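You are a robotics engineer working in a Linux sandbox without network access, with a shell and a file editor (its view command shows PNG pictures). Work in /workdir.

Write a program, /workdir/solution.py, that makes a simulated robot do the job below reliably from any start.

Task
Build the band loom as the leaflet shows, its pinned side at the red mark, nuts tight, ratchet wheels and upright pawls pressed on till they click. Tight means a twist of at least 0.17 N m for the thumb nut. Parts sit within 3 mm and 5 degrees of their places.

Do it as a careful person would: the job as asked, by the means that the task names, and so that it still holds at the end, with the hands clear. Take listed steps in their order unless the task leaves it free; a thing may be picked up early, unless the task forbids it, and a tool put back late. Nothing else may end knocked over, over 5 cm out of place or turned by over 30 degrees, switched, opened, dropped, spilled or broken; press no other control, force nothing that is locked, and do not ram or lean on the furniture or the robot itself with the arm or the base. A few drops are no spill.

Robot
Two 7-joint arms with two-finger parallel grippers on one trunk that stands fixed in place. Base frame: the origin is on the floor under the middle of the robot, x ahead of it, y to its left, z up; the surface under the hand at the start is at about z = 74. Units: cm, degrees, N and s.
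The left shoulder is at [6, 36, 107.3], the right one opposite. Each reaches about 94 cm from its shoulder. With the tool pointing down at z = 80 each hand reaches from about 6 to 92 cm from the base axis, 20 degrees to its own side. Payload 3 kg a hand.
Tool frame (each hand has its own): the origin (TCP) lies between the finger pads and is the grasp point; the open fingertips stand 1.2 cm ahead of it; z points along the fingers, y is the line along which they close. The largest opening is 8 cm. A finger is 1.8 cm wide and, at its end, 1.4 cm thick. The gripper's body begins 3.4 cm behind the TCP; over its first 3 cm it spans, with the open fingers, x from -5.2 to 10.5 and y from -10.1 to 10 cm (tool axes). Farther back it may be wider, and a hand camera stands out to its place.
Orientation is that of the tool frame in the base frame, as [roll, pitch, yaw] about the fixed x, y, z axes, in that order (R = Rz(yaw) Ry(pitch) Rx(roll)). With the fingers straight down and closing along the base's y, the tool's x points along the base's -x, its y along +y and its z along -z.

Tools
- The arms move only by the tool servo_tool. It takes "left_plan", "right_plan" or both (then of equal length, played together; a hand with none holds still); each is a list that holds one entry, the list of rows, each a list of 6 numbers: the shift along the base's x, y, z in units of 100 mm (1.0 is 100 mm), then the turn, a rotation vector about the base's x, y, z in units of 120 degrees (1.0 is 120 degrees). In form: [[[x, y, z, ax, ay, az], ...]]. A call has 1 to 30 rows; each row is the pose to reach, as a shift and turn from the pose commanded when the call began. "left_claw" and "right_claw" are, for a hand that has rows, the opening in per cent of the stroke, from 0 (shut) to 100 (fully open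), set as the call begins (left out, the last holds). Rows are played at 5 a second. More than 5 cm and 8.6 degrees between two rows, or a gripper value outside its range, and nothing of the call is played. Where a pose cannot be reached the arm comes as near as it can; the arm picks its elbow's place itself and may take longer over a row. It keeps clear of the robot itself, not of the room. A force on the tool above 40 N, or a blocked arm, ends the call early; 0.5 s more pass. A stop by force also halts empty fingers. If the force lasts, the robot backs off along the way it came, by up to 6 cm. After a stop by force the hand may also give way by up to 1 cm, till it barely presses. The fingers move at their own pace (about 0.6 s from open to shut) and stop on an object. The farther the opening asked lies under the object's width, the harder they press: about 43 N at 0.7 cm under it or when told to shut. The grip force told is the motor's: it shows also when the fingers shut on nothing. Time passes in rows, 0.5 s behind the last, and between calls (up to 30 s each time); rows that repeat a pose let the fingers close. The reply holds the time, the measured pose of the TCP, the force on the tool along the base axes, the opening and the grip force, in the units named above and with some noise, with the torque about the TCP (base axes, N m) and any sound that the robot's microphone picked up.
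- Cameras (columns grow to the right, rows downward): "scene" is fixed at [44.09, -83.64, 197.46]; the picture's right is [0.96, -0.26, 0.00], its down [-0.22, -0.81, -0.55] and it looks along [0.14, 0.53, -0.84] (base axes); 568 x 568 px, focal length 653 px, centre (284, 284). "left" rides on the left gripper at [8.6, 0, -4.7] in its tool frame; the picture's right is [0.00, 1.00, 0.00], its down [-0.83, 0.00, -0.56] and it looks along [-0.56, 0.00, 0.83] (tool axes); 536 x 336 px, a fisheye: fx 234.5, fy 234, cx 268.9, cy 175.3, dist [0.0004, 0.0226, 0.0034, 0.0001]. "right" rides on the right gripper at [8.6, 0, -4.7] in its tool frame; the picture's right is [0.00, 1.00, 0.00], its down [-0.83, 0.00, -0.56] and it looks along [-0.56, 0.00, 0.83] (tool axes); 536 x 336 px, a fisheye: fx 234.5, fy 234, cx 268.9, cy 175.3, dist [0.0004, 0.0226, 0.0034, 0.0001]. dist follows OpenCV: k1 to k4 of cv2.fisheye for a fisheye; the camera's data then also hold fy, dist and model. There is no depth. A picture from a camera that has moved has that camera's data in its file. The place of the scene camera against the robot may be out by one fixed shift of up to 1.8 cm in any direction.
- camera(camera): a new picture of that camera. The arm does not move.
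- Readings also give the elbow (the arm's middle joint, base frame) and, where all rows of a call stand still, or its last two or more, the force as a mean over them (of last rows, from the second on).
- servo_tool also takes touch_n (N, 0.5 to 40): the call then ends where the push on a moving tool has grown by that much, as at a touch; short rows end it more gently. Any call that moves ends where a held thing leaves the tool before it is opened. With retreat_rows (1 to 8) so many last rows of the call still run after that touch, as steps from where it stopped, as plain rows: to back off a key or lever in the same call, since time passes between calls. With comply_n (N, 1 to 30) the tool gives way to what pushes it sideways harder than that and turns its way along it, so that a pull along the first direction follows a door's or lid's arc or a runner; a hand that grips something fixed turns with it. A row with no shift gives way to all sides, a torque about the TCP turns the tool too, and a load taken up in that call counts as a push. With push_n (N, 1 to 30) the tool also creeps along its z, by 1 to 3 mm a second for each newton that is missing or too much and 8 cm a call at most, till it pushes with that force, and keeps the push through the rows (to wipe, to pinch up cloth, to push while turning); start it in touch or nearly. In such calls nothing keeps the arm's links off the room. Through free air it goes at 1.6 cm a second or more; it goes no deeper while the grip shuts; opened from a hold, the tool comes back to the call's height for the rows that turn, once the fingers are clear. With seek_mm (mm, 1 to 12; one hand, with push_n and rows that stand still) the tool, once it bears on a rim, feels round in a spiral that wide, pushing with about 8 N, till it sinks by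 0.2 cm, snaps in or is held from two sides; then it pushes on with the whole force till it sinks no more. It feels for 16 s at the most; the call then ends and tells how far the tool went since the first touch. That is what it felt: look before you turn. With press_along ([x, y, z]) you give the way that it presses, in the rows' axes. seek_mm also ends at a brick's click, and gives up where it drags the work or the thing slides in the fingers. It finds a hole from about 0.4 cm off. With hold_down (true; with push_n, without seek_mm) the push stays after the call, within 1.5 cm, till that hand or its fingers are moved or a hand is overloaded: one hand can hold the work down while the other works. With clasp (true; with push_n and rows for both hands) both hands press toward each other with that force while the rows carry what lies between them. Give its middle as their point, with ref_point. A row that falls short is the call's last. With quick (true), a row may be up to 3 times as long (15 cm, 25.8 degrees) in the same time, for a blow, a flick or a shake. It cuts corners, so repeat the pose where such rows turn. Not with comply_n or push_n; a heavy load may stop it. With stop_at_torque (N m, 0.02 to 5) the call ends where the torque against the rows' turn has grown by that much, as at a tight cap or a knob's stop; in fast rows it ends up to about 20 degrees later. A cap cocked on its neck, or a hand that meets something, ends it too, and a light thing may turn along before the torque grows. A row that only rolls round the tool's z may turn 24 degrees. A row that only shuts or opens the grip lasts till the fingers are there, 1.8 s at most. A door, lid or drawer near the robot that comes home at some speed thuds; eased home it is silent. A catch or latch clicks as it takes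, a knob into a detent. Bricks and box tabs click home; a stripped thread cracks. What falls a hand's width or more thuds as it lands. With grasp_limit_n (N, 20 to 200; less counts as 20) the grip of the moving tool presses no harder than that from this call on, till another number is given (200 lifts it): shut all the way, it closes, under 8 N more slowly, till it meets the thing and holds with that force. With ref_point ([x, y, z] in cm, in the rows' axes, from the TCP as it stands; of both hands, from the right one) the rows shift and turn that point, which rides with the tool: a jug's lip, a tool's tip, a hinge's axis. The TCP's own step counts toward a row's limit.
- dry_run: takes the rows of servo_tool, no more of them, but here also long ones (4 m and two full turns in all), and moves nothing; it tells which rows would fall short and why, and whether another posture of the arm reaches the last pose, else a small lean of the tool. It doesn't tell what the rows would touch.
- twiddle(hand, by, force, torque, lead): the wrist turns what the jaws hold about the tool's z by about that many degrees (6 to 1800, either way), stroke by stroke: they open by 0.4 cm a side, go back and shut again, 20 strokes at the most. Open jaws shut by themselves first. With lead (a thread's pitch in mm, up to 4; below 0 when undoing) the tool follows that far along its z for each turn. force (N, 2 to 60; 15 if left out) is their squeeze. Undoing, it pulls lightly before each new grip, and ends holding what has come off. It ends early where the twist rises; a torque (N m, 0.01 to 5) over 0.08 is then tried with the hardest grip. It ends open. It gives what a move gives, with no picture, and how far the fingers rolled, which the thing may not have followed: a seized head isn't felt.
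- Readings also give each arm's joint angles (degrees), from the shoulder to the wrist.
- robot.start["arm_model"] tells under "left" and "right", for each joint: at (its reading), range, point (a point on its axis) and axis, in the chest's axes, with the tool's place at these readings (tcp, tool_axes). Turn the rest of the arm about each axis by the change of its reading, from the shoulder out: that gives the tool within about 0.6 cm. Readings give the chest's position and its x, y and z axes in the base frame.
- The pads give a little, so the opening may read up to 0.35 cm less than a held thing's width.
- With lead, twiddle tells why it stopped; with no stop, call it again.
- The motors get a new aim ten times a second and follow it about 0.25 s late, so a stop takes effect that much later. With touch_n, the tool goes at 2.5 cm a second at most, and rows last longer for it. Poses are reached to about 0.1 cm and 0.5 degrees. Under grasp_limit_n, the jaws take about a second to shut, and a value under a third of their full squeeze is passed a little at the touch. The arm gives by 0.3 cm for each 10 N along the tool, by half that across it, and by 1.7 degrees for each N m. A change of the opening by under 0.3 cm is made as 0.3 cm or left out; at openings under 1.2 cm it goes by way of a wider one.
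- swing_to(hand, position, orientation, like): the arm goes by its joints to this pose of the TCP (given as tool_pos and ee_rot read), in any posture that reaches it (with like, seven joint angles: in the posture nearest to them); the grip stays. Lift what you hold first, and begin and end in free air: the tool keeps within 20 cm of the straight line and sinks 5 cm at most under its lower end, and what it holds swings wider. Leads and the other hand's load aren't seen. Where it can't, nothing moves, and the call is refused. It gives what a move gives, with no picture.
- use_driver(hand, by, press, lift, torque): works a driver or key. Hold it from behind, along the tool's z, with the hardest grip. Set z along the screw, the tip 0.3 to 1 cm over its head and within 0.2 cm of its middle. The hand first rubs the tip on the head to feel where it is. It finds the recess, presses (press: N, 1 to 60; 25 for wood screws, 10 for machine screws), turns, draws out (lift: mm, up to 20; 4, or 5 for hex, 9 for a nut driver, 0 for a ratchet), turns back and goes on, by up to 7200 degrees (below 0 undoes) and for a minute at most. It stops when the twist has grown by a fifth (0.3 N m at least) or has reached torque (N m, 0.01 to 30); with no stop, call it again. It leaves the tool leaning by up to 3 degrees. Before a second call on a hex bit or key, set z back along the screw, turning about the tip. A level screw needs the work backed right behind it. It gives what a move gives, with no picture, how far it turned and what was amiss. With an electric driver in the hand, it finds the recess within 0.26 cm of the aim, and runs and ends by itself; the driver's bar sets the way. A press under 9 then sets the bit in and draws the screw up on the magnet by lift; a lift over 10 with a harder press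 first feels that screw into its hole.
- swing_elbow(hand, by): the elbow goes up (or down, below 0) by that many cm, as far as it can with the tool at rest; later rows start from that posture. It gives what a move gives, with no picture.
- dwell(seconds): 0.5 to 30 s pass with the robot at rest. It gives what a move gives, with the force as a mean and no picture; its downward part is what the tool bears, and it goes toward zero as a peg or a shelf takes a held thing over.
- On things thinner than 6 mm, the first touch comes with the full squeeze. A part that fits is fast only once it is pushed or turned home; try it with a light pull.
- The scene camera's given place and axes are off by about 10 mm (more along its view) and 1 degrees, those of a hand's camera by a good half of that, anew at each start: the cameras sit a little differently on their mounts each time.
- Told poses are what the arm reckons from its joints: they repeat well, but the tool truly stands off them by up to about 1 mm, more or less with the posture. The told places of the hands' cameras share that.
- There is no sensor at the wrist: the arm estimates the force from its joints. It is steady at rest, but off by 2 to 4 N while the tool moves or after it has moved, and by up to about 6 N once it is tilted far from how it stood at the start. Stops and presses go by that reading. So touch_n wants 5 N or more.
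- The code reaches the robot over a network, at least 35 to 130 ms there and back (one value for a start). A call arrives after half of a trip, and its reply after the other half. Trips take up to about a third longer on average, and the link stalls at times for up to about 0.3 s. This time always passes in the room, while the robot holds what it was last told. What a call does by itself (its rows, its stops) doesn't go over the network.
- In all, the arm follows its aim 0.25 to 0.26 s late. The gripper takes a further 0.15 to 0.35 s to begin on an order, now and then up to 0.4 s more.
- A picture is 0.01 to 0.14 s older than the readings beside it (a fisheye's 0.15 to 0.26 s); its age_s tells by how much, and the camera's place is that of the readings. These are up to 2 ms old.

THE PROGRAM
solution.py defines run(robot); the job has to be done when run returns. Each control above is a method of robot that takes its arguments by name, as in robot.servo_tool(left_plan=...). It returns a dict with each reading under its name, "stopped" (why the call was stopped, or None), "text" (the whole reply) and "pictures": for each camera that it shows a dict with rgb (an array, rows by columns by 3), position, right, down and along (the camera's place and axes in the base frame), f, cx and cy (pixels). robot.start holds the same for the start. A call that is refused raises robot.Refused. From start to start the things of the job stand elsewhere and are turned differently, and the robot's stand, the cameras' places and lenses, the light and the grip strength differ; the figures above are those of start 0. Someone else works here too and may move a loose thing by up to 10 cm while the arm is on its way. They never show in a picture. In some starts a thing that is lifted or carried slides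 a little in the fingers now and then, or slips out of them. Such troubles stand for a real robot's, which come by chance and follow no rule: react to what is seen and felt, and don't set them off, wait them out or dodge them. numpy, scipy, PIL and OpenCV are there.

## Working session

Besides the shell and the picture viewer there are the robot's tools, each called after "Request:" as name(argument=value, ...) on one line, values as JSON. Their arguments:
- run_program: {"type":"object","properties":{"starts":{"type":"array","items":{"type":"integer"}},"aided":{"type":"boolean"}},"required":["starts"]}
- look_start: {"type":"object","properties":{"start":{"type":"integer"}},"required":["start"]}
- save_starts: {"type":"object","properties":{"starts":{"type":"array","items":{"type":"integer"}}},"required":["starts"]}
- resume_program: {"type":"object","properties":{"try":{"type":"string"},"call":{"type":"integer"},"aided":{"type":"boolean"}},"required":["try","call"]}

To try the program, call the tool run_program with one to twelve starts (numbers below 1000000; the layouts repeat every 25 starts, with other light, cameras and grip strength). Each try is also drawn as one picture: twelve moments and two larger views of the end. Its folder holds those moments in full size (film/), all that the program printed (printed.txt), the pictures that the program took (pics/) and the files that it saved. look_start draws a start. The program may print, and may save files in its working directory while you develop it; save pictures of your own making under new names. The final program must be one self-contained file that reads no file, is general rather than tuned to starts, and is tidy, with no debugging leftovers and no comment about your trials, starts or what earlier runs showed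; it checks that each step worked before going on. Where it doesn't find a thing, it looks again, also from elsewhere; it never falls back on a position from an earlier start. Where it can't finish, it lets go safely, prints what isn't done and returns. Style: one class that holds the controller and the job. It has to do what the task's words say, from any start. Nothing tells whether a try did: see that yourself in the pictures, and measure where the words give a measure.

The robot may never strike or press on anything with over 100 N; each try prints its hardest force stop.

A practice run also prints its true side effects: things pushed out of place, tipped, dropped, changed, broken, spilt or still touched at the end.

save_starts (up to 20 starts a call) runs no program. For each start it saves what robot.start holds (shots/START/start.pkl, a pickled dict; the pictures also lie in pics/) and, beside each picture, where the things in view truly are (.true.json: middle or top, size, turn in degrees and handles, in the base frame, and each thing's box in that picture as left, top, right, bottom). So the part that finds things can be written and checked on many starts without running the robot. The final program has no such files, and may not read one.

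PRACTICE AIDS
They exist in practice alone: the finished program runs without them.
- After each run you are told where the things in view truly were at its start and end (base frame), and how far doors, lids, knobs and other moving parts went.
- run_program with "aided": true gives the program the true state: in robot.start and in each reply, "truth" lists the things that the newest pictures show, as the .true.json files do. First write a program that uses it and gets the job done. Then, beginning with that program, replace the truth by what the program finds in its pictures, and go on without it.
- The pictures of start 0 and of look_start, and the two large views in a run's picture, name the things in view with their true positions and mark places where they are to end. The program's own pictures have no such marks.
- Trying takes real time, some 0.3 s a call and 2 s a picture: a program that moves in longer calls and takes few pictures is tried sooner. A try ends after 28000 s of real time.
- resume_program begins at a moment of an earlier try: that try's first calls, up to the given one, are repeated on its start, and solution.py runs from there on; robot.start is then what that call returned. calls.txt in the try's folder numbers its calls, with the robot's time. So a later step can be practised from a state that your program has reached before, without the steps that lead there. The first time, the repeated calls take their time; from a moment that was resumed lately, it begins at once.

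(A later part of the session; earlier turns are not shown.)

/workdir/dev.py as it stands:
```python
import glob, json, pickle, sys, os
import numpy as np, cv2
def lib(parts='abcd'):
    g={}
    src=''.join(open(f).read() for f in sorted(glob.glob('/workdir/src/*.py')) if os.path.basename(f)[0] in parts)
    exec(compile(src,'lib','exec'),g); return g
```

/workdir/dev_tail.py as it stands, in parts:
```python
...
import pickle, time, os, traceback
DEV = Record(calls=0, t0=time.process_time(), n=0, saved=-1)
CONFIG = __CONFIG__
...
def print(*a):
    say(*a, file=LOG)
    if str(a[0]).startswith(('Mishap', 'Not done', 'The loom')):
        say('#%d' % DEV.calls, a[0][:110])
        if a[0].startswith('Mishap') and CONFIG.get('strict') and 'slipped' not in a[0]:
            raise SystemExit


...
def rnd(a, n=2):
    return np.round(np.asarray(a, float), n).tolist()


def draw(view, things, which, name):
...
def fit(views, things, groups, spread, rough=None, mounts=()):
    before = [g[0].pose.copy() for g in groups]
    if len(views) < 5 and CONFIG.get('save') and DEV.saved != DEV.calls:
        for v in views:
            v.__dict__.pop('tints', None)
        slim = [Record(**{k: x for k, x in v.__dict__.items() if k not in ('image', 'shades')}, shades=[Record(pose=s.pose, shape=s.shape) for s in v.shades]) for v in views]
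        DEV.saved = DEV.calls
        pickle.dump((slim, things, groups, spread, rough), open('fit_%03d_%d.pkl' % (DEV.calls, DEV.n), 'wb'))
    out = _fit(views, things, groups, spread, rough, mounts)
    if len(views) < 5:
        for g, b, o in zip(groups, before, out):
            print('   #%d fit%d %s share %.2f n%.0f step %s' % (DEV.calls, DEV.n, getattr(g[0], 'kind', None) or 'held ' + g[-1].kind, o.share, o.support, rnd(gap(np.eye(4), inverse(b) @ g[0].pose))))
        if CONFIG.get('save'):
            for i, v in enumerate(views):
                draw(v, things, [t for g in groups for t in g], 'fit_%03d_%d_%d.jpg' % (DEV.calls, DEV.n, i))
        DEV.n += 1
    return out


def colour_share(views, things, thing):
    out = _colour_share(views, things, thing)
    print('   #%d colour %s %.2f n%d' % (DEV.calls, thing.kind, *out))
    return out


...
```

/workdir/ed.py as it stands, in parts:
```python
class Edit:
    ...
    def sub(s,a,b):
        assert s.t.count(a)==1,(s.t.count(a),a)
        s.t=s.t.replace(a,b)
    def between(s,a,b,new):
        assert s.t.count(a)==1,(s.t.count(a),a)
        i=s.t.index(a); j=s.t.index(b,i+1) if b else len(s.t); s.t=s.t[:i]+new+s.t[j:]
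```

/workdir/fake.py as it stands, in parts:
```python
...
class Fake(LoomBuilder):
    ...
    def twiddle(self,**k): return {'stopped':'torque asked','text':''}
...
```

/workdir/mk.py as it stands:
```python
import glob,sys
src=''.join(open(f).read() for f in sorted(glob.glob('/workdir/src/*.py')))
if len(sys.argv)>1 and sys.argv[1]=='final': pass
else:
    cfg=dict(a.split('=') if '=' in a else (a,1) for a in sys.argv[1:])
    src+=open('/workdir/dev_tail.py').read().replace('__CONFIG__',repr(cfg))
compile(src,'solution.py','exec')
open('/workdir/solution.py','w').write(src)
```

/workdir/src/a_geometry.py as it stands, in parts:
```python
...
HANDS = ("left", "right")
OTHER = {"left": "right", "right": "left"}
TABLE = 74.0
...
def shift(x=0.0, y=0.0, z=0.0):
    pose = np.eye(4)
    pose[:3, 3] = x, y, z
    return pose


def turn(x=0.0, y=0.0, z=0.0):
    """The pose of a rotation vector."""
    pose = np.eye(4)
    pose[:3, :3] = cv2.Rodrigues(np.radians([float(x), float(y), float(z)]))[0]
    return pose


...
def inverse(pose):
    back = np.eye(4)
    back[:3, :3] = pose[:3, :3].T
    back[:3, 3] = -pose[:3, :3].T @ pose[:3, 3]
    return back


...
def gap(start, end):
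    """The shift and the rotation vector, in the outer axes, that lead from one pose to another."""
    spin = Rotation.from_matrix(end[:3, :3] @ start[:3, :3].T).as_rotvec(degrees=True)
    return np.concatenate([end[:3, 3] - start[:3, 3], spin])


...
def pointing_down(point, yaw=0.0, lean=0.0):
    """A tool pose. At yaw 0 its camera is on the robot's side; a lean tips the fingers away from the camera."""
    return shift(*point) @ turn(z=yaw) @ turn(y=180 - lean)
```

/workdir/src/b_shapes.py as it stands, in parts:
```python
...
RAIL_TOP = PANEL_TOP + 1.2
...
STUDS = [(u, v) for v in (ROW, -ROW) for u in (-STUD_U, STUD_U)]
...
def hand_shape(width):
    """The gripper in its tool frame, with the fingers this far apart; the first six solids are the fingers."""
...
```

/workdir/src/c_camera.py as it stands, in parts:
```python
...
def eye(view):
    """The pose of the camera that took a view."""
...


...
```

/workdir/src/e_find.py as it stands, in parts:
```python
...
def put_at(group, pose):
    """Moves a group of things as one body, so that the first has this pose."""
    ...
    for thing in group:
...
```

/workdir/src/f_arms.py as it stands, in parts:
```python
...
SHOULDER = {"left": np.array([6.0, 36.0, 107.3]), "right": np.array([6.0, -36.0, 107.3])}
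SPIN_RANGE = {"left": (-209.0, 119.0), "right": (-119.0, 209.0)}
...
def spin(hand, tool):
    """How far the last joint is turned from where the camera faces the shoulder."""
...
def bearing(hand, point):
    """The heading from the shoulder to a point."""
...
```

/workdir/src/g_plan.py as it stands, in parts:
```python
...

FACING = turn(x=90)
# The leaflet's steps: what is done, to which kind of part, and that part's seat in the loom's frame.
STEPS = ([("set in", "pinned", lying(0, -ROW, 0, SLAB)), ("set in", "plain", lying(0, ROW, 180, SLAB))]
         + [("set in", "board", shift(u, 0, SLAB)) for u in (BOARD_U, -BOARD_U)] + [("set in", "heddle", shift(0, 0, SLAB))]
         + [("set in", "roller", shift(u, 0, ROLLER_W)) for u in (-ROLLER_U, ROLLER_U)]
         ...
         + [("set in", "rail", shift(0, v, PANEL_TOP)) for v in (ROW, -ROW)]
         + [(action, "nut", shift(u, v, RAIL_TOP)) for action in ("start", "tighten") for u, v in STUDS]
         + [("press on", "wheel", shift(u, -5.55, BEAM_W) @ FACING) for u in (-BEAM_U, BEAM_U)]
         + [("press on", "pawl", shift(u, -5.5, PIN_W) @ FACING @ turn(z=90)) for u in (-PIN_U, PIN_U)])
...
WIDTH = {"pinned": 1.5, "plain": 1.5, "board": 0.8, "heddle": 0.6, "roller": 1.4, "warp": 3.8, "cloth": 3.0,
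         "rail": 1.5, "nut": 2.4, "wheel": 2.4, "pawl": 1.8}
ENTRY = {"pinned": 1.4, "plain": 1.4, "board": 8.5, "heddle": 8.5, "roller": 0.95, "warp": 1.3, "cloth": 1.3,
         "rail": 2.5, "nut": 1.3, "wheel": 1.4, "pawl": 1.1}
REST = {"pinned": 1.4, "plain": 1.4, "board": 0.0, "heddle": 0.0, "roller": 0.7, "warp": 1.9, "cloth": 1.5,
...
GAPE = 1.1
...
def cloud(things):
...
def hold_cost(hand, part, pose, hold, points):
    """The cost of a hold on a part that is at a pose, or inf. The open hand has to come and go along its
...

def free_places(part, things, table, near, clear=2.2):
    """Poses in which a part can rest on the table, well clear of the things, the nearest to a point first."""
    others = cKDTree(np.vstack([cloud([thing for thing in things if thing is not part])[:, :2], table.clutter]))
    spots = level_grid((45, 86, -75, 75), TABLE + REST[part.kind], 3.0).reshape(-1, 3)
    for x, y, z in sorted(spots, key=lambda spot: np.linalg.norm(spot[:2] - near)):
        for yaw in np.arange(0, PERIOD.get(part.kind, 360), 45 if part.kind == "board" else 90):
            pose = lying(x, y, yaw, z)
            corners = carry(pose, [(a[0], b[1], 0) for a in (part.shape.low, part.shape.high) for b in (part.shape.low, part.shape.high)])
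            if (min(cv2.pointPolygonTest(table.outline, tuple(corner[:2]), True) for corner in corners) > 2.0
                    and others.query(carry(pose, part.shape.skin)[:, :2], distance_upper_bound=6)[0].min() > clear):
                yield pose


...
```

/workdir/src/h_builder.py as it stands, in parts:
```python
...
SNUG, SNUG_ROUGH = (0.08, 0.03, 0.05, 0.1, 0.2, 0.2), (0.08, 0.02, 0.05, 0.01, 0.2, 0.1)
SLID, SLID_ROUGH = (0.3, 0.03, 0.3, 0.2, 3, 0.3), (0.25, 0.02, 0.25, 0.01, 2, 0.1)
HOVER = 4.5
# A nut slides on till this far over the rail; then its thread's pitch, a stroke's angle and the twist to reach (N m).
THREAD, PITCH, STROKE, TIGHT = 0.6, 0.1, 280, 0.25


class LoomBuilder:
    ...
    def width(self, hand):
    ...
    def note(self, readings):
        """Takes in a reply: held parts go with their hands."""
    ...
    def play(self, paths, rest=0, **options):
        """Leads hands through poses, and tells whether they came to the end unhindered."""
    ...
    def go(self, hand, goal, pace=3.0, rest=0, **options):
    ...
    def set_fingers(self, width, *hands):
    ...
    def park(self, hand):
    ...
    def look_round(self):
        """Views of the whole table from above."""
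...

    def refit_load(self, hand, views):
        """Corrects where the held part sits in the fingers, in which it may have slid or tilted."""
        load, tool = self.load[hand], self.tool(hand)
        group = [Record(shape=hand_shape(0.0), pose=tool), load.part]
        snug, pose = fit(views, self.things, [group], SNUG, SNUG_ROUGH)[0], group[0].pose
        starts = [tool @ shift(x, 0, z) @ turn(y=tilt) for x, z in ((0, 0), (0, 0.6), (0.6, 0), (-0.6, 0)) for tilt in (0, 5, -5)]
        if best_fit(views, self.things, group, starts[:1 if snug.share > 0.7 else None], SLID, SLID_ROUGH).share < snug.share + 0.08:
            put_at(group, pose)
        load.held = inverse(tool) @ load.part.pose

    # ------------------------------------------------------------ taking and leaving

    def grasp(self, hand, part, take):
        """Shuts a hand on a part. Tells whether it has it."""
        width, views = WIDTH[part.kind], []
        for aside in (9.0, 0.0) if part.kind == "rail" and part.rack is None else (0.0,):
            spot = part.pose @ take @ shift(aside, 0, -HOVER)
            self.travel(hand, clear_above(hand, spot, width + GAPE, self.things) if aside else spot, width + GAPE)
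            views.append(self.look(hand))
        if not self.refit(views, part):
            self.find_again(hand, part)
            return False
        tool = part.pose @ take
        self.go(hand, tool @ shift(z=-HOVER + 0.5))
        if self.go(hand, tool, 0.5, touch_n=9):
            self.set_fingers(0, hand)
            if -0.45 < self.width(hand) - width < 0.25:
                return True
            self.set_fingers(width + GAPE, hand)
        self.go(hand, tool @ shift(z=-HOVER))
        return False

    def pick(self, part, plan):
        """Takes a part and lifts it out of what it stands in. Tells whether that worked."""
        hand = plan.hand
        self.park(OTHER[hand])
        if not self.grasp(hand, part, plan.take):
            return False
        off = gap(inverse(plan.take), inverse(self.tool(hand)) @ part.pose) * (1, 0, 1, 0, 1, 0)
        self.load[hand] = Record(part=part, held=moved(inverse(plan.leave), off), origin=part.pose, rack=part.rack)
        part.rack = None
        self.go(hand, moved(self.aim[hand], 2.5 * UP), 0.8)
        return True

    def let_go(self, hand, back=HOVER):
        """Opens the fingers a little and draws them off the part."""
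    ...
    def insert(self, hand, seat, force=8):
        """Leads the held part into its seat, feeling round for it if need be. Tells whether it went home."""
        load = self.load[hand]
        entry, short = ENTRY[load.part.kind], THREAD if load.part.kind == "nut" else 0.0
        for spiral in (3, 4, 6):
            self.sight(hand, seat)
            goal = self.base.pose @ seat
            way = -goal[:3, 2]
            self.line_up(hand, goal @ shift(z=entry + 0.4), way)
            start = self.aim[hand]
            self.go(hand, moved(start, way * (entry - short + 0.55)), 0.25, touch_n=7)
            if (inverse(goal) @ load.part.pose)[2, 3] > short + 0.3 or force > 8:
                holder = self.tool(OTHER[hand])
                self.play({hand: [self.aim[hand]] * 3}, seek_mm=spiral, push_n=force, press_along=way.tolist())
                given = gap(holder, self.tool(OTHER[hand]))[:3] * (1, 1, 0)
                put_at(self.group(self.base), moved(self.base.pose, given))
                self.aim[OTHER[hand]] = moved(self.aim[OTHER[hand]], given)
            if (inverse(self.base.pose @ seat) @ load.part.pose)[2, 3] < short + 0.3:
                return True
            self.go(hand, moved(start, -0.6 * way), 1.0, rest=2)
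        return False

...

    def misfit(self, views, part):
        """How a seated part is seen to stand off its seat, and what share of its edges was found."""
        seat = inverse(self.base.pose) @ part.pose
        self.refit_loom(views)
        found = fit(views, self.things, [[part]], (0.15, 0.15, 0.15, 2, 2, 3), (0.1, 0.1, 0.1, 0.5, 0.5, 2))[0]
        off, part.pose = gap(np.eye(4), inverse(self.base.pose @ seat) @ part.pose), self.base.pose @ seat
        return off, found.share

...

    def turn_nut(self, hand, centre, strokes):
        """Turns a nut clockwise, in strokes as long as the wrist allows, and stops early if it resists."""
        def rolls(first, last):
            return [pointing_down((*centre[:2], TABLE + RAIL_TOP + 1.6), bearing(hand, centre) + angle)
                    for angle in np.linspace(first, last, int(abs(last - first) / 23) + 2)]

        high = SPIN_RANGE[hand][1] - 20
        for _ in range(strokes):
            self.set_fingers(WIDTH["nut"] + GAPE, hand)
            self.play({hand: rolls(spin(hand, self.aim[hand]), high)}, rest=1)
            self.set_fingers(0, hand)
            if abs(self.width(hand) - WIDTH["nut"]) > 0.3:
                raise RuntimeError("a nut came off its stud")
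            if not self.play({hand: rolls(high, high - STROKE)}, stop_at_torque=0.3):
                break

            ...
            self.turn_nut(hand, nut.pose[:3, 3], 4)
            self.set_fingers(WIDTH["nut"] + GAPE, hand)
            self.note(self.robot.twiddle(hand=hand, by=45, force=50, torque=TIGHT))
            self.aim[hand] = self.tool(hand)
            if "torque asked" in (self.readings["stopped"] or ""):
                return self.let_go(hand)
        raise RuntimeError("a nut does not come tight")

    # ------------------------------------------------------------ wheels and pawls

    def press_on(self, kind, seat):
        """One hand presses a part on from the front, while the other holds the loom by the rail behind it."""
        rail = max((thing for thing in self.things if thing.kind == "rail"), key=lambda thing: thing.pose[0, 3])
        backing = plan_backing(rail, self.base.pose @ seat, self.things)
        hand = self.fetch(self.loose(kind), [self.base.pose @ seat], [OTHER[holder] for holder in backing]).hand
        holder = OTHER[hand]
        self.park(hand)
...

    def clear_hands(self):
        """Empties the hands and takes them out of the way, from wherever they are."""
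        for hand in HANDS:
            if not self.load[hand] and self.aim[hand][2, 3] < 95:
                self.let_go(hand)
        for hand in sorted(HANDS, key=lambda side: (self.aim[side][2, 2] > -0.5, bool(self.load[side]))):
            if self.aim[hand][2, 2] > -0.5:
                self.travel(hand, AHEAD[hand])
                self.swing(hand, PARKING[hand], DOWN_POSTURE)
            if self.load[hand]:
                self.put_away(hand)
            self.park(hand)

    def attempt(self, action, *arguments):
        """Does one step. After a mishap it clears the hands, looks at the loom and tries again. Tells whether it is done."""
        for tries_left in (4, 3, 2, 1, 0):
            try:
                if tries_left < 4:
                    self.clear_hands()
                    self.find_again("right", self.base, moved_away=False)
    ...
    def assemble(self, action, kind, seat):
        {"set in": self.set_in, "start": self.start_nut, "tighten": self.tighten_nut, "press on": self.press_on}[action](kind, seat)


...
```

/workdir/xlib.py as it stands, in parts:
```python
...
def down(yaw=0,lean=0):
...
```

```bash
cd /workdir; ls -la --time-style=full-iso runs/029_start*/ck_site.pkl runs/029_start*/log.txt runs/029_start*/film.png; cat ed.py; cat fake.py
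```

```text
-rw-r--r-- 1 agent agent 1123378 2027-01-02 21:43:44.456439500 +0000 runs/029_start29/ck_site.pkl
-rw-r--r-- 1 agent agent 1232515 1970-01-01 00:00:00.000000000 +0000 runs/029_start29/film.png
-rw-r--r-- 1 agent agent   19685 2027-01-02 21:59:14.608478732 +0000 runs/029_start29/log.txt
-rw-r--r-- 1 agent agent 1123030 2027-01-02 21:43:43.056439441 +0000 runs/029_start32/ck_site.pkl
-rw-r--r-- 1 agent agent 1226280 1970-01-01 00:00:00.000000000 +0000 runs/029_start32/film.png
-rw-r--r-- 1 agent agent   42674 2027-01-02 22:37:00.450211173 +0000 runs/029_start32/log.txt
-rw-r--r-- 1 agent agent 1127251 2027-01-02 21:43:45.764439555 +0000 runs/029_start33/ck_site.pkl
-rw-r--r-- 1 agent agent 1278360 1970-01-01 00:00:00.000000000 +0000 runs/029_start33/film.png
-rw-r--r-- 1 agent agent   29263 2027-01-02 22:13:50.534011178 +0000 runs/029_start33/log.txt
-rw-r--r-- 1 agent agent 1123280 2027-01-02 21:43:42.492216257 +0000 runs/029_start61/ck_site.pkl
-rw-r--r-- 1 agent agent 1300430 1970-01-01 00:00:00.000000000 +0000 runs/029_start61/film.png
-rw-r--r-- 1 agent agent   24586 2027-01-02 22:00:00.620480673 +0000 runs/029_start61/log.txt
class Edit:
    def __init__(s,p): s.p='/workdir/'+p; s.t=open(s.p).read()
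    def __enter__(s): return s
    def __exit__(s,e,*a):
        if e is None: open(s.p,'w').write(s.t)
    def sub(s,a,b):
        assert s.t.count(a)==1,(s.t.count(a),a)
        s.t=s.t.replace(a,b)
    def between(s,a,b,new):
        assert s.t.count(a)==1,(s.t.count(a),a)
        i=s.t.index(a); j=s.t.index(b,i+1) if b else len(s.t); s.t=s.t[:i]+new+s.t[j:]
"""Offline check of the planning: a builder whose arms follow at once and whose eyes agree."""
import dev,pickle,sys,time,traceback
G=dev.lib('abcdefgh'); globals().update(G)
SC=pickle.load(open('scenes.pkl','rb'))
G['fit']=lambda *a,**k:[Record(share=1)]
class Fake(LoomBuilder):
    def __init__(self,sc):
        self.robot=self; self.aim={'left':pointing_down((72,44,105),-180,-18),'right':pointing_down((72,-18,105),180,-18)}
        self.load=dict.fromkeys(HANDS); self.w=dict.fromkeys(HANDS,8.0); self.readings={'stopped':None,'text':'snap'}; self.txt=''; self.target=0.6
        self.things=[]; rack=None
        for k,p in sc['things']:
            t=new_thing(k,p.copy(),rack if k in('pinned','plain','heddle','board','warp','cloth','roller') else None); self.things.append(t)
            if k in RACKED: rack=t
        self.base,self.table=self.things[0],Record(outline=sc['hull'],clutter=np.zeros((0,2)))
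    def tool(self,h): return self.aim[h]
    def width(self,h): return self.w[h]
    def survey(self): pass
    def look(self,h): return None
    def refit(self,v,t): self.target=WIDTH.get(t.kind,0.6); return True
    def refit_load(self,h,v): pass
    def misfit(self,*a): pass
    def refit_loom(self,*a): pass
    def twiddle(self,**k): return {'stopped':'torque asked','text':''}
    def swing(self,h,goal,posture): self.aim[h]=goal; self.note(self.readings)
    def play(self,paths,rest=0,**o):
        for h,path in paths.items():
            last=self.aim[h]
            for p in path:
                g=gap(last,p); roll=np.linalg.norm(np.cross(g[3:],p[:3,2]))<0.5
                if np.linalg.norm(g[:3])>5 or np.linalg.norm(g[3:])>(24 if roll else 8.6): self.txt+=' BIGSTEP'
                if p[2,2]<-.5 and (np.linalg.norm(wrist(h,p)[0])>STRETCH+.6): self.txt+=' FAR'; 
                last=p
            self.aim[h]=path[-1]
            if h+'_claw' in o: self.w[h]=o[h+'_claw']/12.5 or self.target
        self.note({'stopped':None,'text':'heard: snap'}); return True
    def pick(self,part,plan):
        z=(part.pose@plan.take)[:3,2]
        self.txt+=' %s:%s%.0f'%(part.kind[:3],plan.hand[0].upper(),np.degrees(np.arccos(min(1,-z[2]))))
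        return super().pick(part,plan)
    def set_down(self,h,g): self.txt+='>(%.0f,%.0f)'%tuple(g[:2,3]); super().set_down(h,g)
    def slide_base(self,path):
        super().slide_base(path); self.txt+=' slide(%.0f,%.0f,%.0f)'%(*self.base.pose[:2,3],heading(self.base.pose))
if __name__=='__main__':
  for s in [int(a) for a in sys.argv[1:]] or list(SC):
    b=Fake(SC[s]); t0=time.time()
    try:
        b.prepare_site()
        for st in STEPS: b.assemble(*st)
    except Exception as e:
        b.txt+=' FAIL '+repr(e)
        if not isinstance(e,RuntimeError): traceback.print_exc(limit=-3)
    import re
    print(s,'%.0fs'%(time.time()-t0),re.sub(r'( FAR)+',' FAR',b.txt),flush=True)
```

```bash
cd /workdir && python3 - <<'E'
import os,glob,re
for r in ('029_start32','029_start33'):
    log=open(f'runs/{r}/log.txt').read()
    last=None
    for tag,c,t in re.findall(r'== (\w+): call (\d+) t=(\d+)',log):
        m=os.path.getmtime(f'runs/{r}/ck_{tag}.pkl')
        if last: print(r,last[0],'calls',int(c)-last[1],'sim',int(t)-last[2],'real %.0f'%(m-last[3]))
        last=(tag,int(c),int(t),m)
E
```

```text
029_start32 site calls 69 sim 140 real 126
029_start32 00 calls 20 sim 33 real 44
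029_start32 01 calls 19 sim 32 real 37
029_start32 02 calls 33 sim 66 real 73
029_start32 03 calls 43 sim 82 real 98
029_start32 04 calls 37 sim 93 real 147
029_start32 05 calls 18 sim 33 real 36
029_start32 06 calls 19 sim 32 real 36
029_start32 07 calls 17 sim 29 real 41
029_start32 08 calls 19 sim 31 real 47
029_start32 09 calls 27 sim 44 real 55
029_start32 10 calls 47 sim 82 real 142
029_start32 11 calls 34 sim 66 real 140
029_start32 12 calls 37 sim 74 real 185
029_start32 13 calls 20 sim 36 real 65
029_start32 14 calls 51 sim 94 real 255
029_start32 15 calls 46 sim 97 real 267
029_start32 16 calls 43 sim 102 real 272
029_start32 17 calls 60 sim 137 real 346
029_start32 18 calls 28 sim 65 real 127
029_start32 19 calls 34 sim 71 real 202
029_start32 20 calls 50 sim 103 real 182
029_start32 21 calls 32 sim 64 real 134
029_start32 22 calls 33 sim 63 real 142
029_start33 site calls 69 sim 140 real 124
029_start33 00 calls 17 sim 29 real 42
029_start33 01 calls 16 sim 29 real 42
029_start33 02 calls 34 sim 67 real 102
029_start33 03 calls 15 sim 32 real 0
029_start33 03 calls 24 sim 42 real 48
029_start33 04 calls 18 sim 35 real 44
029_start33 05 calls 18 sim 34 real 36
029_start33 06 calls 18 sim 31 real 32
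029_start33 07 calls 19 sim 33 real 47
029_start33 08 calls 25 sim 45 real 77
029_start33 09 calls 27 sim 45 real 61
029_start33 10 calls 26 sim 45 real 67
029_start33 11 calls 21 sim 43 real 80
029_start33 12 calls 18 sim 33 real 47
029_start33 13 calls 20 sim 39 real 78
029_start33 14 calls 19 sim 35 real 60
029_start33 15 calls 73 sim 174 real 429
029_start33 16 calls 15 sim 37 real 84
029_start33 17 calls 59 sim 133 real 288
```

```bash
cd /workdir && mkdir -p old/src_0102b && cp src/*.py dev_tail.py old/src_0102b/ && python3 - <<'E'
from ed import Edit
with Edit('src/g_plan.py') as e:
    e.sub('''FACING = turn(x=90)
''','''FACING = turn(x=90)
# A nut slides on till this far over the rail, and is first run down to this height; the pitch of its thread.
THREAD, SNUG_NUT, PITCH = 0.62, 0.1, 0.1
''')
    e.sub('''         + [(action, "nut", shift(u, v, RAIL_TOP)) for action in ("start", "tighten") for u, v in STUDS]
''','''         + [(action, "nut", shift(u, v, RAIL_TOP + THREAD)) for u, v in STUDS for action in ("set in", "run down")]
         + [("tighten", "nut", shift(u, v, RAIL_TOP)) for u, v in STUDS + STUDS[::2]]
''')
    e.sub('"rail": 2.5, "nut": 1.3,','"rail": 2.5, "nut": 0.7,')
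with Edit('src/h_builder.py') as e:
    e.sub('''# A nut slides on till this far over the rail; then its thread's pitch, a stroke's angle and the twist to reach (N m).
THREAD, PITCH, STROKE, TIGHT = 0.6, 0.1, 280, 0.25
''','''# The angle of one stroke on a nut, and the twist to reach (N m).
STROKE, TIGHT = 280, 0.27
''')
    e.between('    def refit_load(','    # ------------------------------------------------------------ taking','''    def refit_load(self, hand, views):
        """Corrects where the held part sits in the fingers, and notes if it has slid or tilted in them."""
        load, tool = self.load[hand], self.tool(hand)
        group = [Record(shape=hand_shape(0.0), pose=tool), load.part]
        share, pose = fit(views, self.things, [group], SNUG, SNUG_ROUGH)[0].share, group[0].pose
        slides = [shift(x, 0, z) @ turn(y=tilt) for x, z in ((0, 0), (0, 0.7), (0, -0.7), (0.7, 0), (-0.7, 0)) for tilt in (0, 6, -6, 12, -12)]
        for _ in range(3):
            found = best_fit(views, self.things, group, [pose @ slide for slide in slides[:1 if share > 0.75 else None]], SLID, SLID_ROUGH)
            if found.share < share + 0.08:
                break
            share, pose = found.share, group[0].pose
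        put_at(group, pose)
        load.held = inverse(tool) @ load.part.pose
        load.slid |= (np.abs(gap(tool, pose)) > (0.45,) * 3 + (3,) * 3).any()

''')
    e.sub('''        if self.go(hand, tool, 0.5, touch_n=9):
''','''        if self.go(hand, tool, 0.5, touch_n=9) or np.linalg.norm(gap(self.tool(hand), tool)[:3]) < 0.3:
''')
    e.sub('origin=part.pose, rack=part.rack)','origin=part.pose, rack=part.rack, slid=False)')
    e.sub('''        entry, short = ENTRY[load.part.kind], THREAD if load.part.kind == "nut" else 0.0
''','''        part, entry = load.part, ENTRY[load.part.kind]
''')
    e.sub('''            way = -goal[:3, 2]
''','''            way, others = -goal[:3, 2], cloud([thing for thing in self.things if thing is not part])
            if load.slid and (part.kind == "rail" or hold_cost(hand, part, goal, inverse(load.held), others) == np.inf):
                raise RuntimeError("the %s has slid in the fingers" % part.kind)
''')
    e.sub('way * (entry - short + 0.55)','way * (entry + 0.55)')
    e.sub('(inverse(goal) @ load.part.pose)[2, 3] > short + 0.3','(inverse(goal) @ part.pose)[2, 3] > 0.3')
    e.sub('(inverse(self.base.pose @ seat) @ load.part.pose)[2, 3] < short + 0.3','(inverse(self.base.pose @ seat) @ part.pose)[2, 3] < 0.3')
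    e.between('    def turn_nut(','    # ------------------------------------------------------------ wheels','''    def take_nut(self, seat):
        """Shuts the nearer hand on the nut that is on a stud. Gives the hand and the nut."""
        centre = (self.base.pose @ seat)[:3, 3]
        nut = min((thing for thing in self.things if thing.kind == "nut"), key=lambda thing: np.linalg.norm(thing.pose[:3, 3] - centre))
        hand = min(HANDS, key=lambda side: np.linalg.norm(centre - SHOULDER[side]))
        self.park(OTHER[hand])
        if not self.grasp(hand, nut, inverse(nut.pose) @ over_nut(hand, nut, SPIN_RANGE[hand][1] - 20)):
            raise RuntimeError("a nut could not be taken to turn it")
        return hand, nut

    def nut_height(self, nut):
        return (inverse(self.base.pose) @ nut.pose)[2, 3] - RAIL_TOP

    def turn_nut(self, hand, nut, angle):
        """Turns a nut clockwise in one stroke. Tells whether no twist stopped that."""
        def rolls(first, last):
            return [over_nut(hand, nut, roll) for roll in np.linspace(first, last, int(abs(last - first) / 23) + 2)]

        high = SPIN_RANGE[hand][1] - 20
        if spin(hand, self.aim[hand]) < high - 10:
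            self.set_fingers(WIDTH["nut"] + GAPE, hand)
            if not self.play({hand: rolls(spin(hand, self.aim[hand]), high)}, rest=1):
                raise RuntimeError("the hand cannot turn round a nut")
        if self.width(hand) > WIDTH["nut"] + 0.3:
            self.set_fingers(0, hand)
        if abs(self.width(hand) - WIDTH["nut"]) > 0.3:
            raise RuntimeError("the fingers missed a nut")
        free = self.play({hand: rolls(high, high - angle)}, stop_at_torque=0.3)
        nut.pose = nut.pose @ shift(z=-min(self.nut_height(nut), PITCH * (high - spin(hand, self.tool(hand))) / 360))
        return free

    def run_down(self, kind, seat):
        """Runs a nut nearly down. Tightened alone, it would lever up the rail's other end."""
        hand, nut = self.take_nut(seat)
        for _ in range(16):
            angle = (self.nut_height(nut) - SNUG_NUT) / PITCH * 360
            if angle < 60:
                return self.let_go(hand)
            self.turn_nut(hand, nut, min(angle, STROKE))
        raise RuntimeError("a nut does not run down")

    def tighten(self, kind, seat):
        """Turns a nut on till the wrist, turning slowly, feels the twist asked for."""
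        hand, nut = self.take_nut(seat)
        for _ in range(8):
            if self.nut_height(nut) < 0.01:
                self.set_fingers(WIDTH["nut"] + GAPE, hand)
                self.note(self.robot.twiddle(hand=hand, by=45, force=50, torque=TIGHT))
                self.aim[hand] = self.tool(hand)
                if "torque asked" in (self.readings["stopped"] or ""):
                    return self.let_go(hand)
            if not (self.turn_nut(hand, nut, STROKE) and self.turn_nut(hand, nut, STROKE)):
                nut.pose = nut.pose @ shift(z=-self.nut_height(nut))
        raise RuntimeError("a nut does not come tight")

''')
    e.sub('"start": self.start_nut, "tighten": self.tighten_nut','"run down": self.run_down, "tighten": self.tighten')
with Edit('src/g_plan.py') as e:
    e.sub('''def free_places(''','''def over_nut(hand, nut, roll):
    """The tool's pose for turning a nut, with the fingertips clear of the rail."""
    return pointing_down((*nut.pose[:2, 3], TABLE + RAIL_TOP + 1.65), bearing(hand, nut.pose[:2, 3]) + roll)


def free_places(''')
with Edit('dev_tail.py') as e:
    e.sub('''    def misfit(self, views, part):''','''    def clear_hands(self):
        super().clear_hands()
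        lost = self.__dict__.pop('lost', None)
        if lost:
            views = self.look_round()
            slim = [Record(**{k: x for k, x in v.__dict__.items() if k != 'image'}) for v in views]
            pickle.dump((slim, self.things, lost), open('drop_%03d.pkl' % DEV.calls, 'wb'))
            for i, v in enumerate(views):
                cv2.imwrite('drop_%03d_%d.jpg' % (DEV.calls, i), v.rgb[:, :, ::-1])
            for hand in HANDS:
                self.park(hand)

    def lose(self, hand):
        load = self.load[hand]
        self.lost = (load.part, load.part.pose.copy(), load.origin)
        print('   LOST %s at %s from %s' % (load.part.kind, rnd(load.part.pose[:3, 3], 1), rnd(load.origin[:3, 3], 1)))
        super().lose(hand)

    def misfit(self, views, part):''')
    e.sub('''' SLID' if np.abs(step[:3]).max() > 0.3 or np.abs(step[3:]).max() > 1.5 else \'\'''',"""' SLID' if self.load[hand].slid else ''""")
    e.sub('''    if len(views) < 5:
        for g, b, o in zip(groups, before, out):''','''    if len(views) < 5 and not DEV.quiet:
        for g, b, o in zip(groups, before, out):''')
    e.sub('n=0, saved=-1)','n=0, saved=-1, quiet=False)')
    e.sub('''def colour_share(views, things, thing):''','''_best_fit = best_fit


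def best_fit(views, things, group, starts, spread, rough):
    DEV.quiet, before = True, group[0].pose.copy()
    o = _best_fit(views, things, group, starts, spread, rough)
    DEV.quiet, g = False, group
    print('   #%d best%d of %d %s share %.2f n%.0f step %s' % (DEV.calls, DEV.n, len(starts), getattr(g[0], 'kind', None) or 'held ' + g[-1].kind, o.share, o.support, rnd(gap(np.eye(4), inverse(before) @ g[0].pose))))
    if CONFIG.get('save') and len(views) < 5:
        for i, v in enumerate(views):
            draw(v, things, g, 'fit_%03d_%d_%d.jpg' % (DEV.calls, DEV.n, i))
    DEV.n += 1
    return o


def colour_share(views, things, thing):''')
E
sed -i "s/self.target=WIDTH.get(t.kind,0.6)/self.target=WIDTH.get(t.kind,0.6)/" fake.py; python3 fake.py 0 1 2>&1 | tail
```

```text
0 27s  rai:L0>(72,60) rai:L0>(75,54) nut:R0>(57,-42) slide(60,-10,-90) pin:L0 pla:L0 boa:L33>(78,-6) boa:R0 boa:L33>(78,-6) boa:R0 hed:L0 rol:R0 rol:R0 war:R0 clo:R0 rai:L0 rai:L0 nut:R0 nut:R0 nut:R0 nut:R0 whe:R18 whe:R18 paw:L0 paw:L0
1 31s  rai:L0>(72,69) rai:L0>(75,63) slide(60,-1,-90) pin:L0 pla:L7 boa:L33>(78,-6) boa:R0 boa:L33>(78,-6) boa:R0 hed:L0 rol:R0 rol:R0 war:R20 clo:R0 rai:L0 rai:L0 nut:R0 nut:R0 nut:R0 nut:R0 whe:R30>(72,-6) whe:R0 whe:R33>(75,-3) whe:R0 paw:L0 paw:L0>(78,3) paw:L0
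```

```bash
cd /workdir && python3 mk.py save
```

```text
(no output)
```

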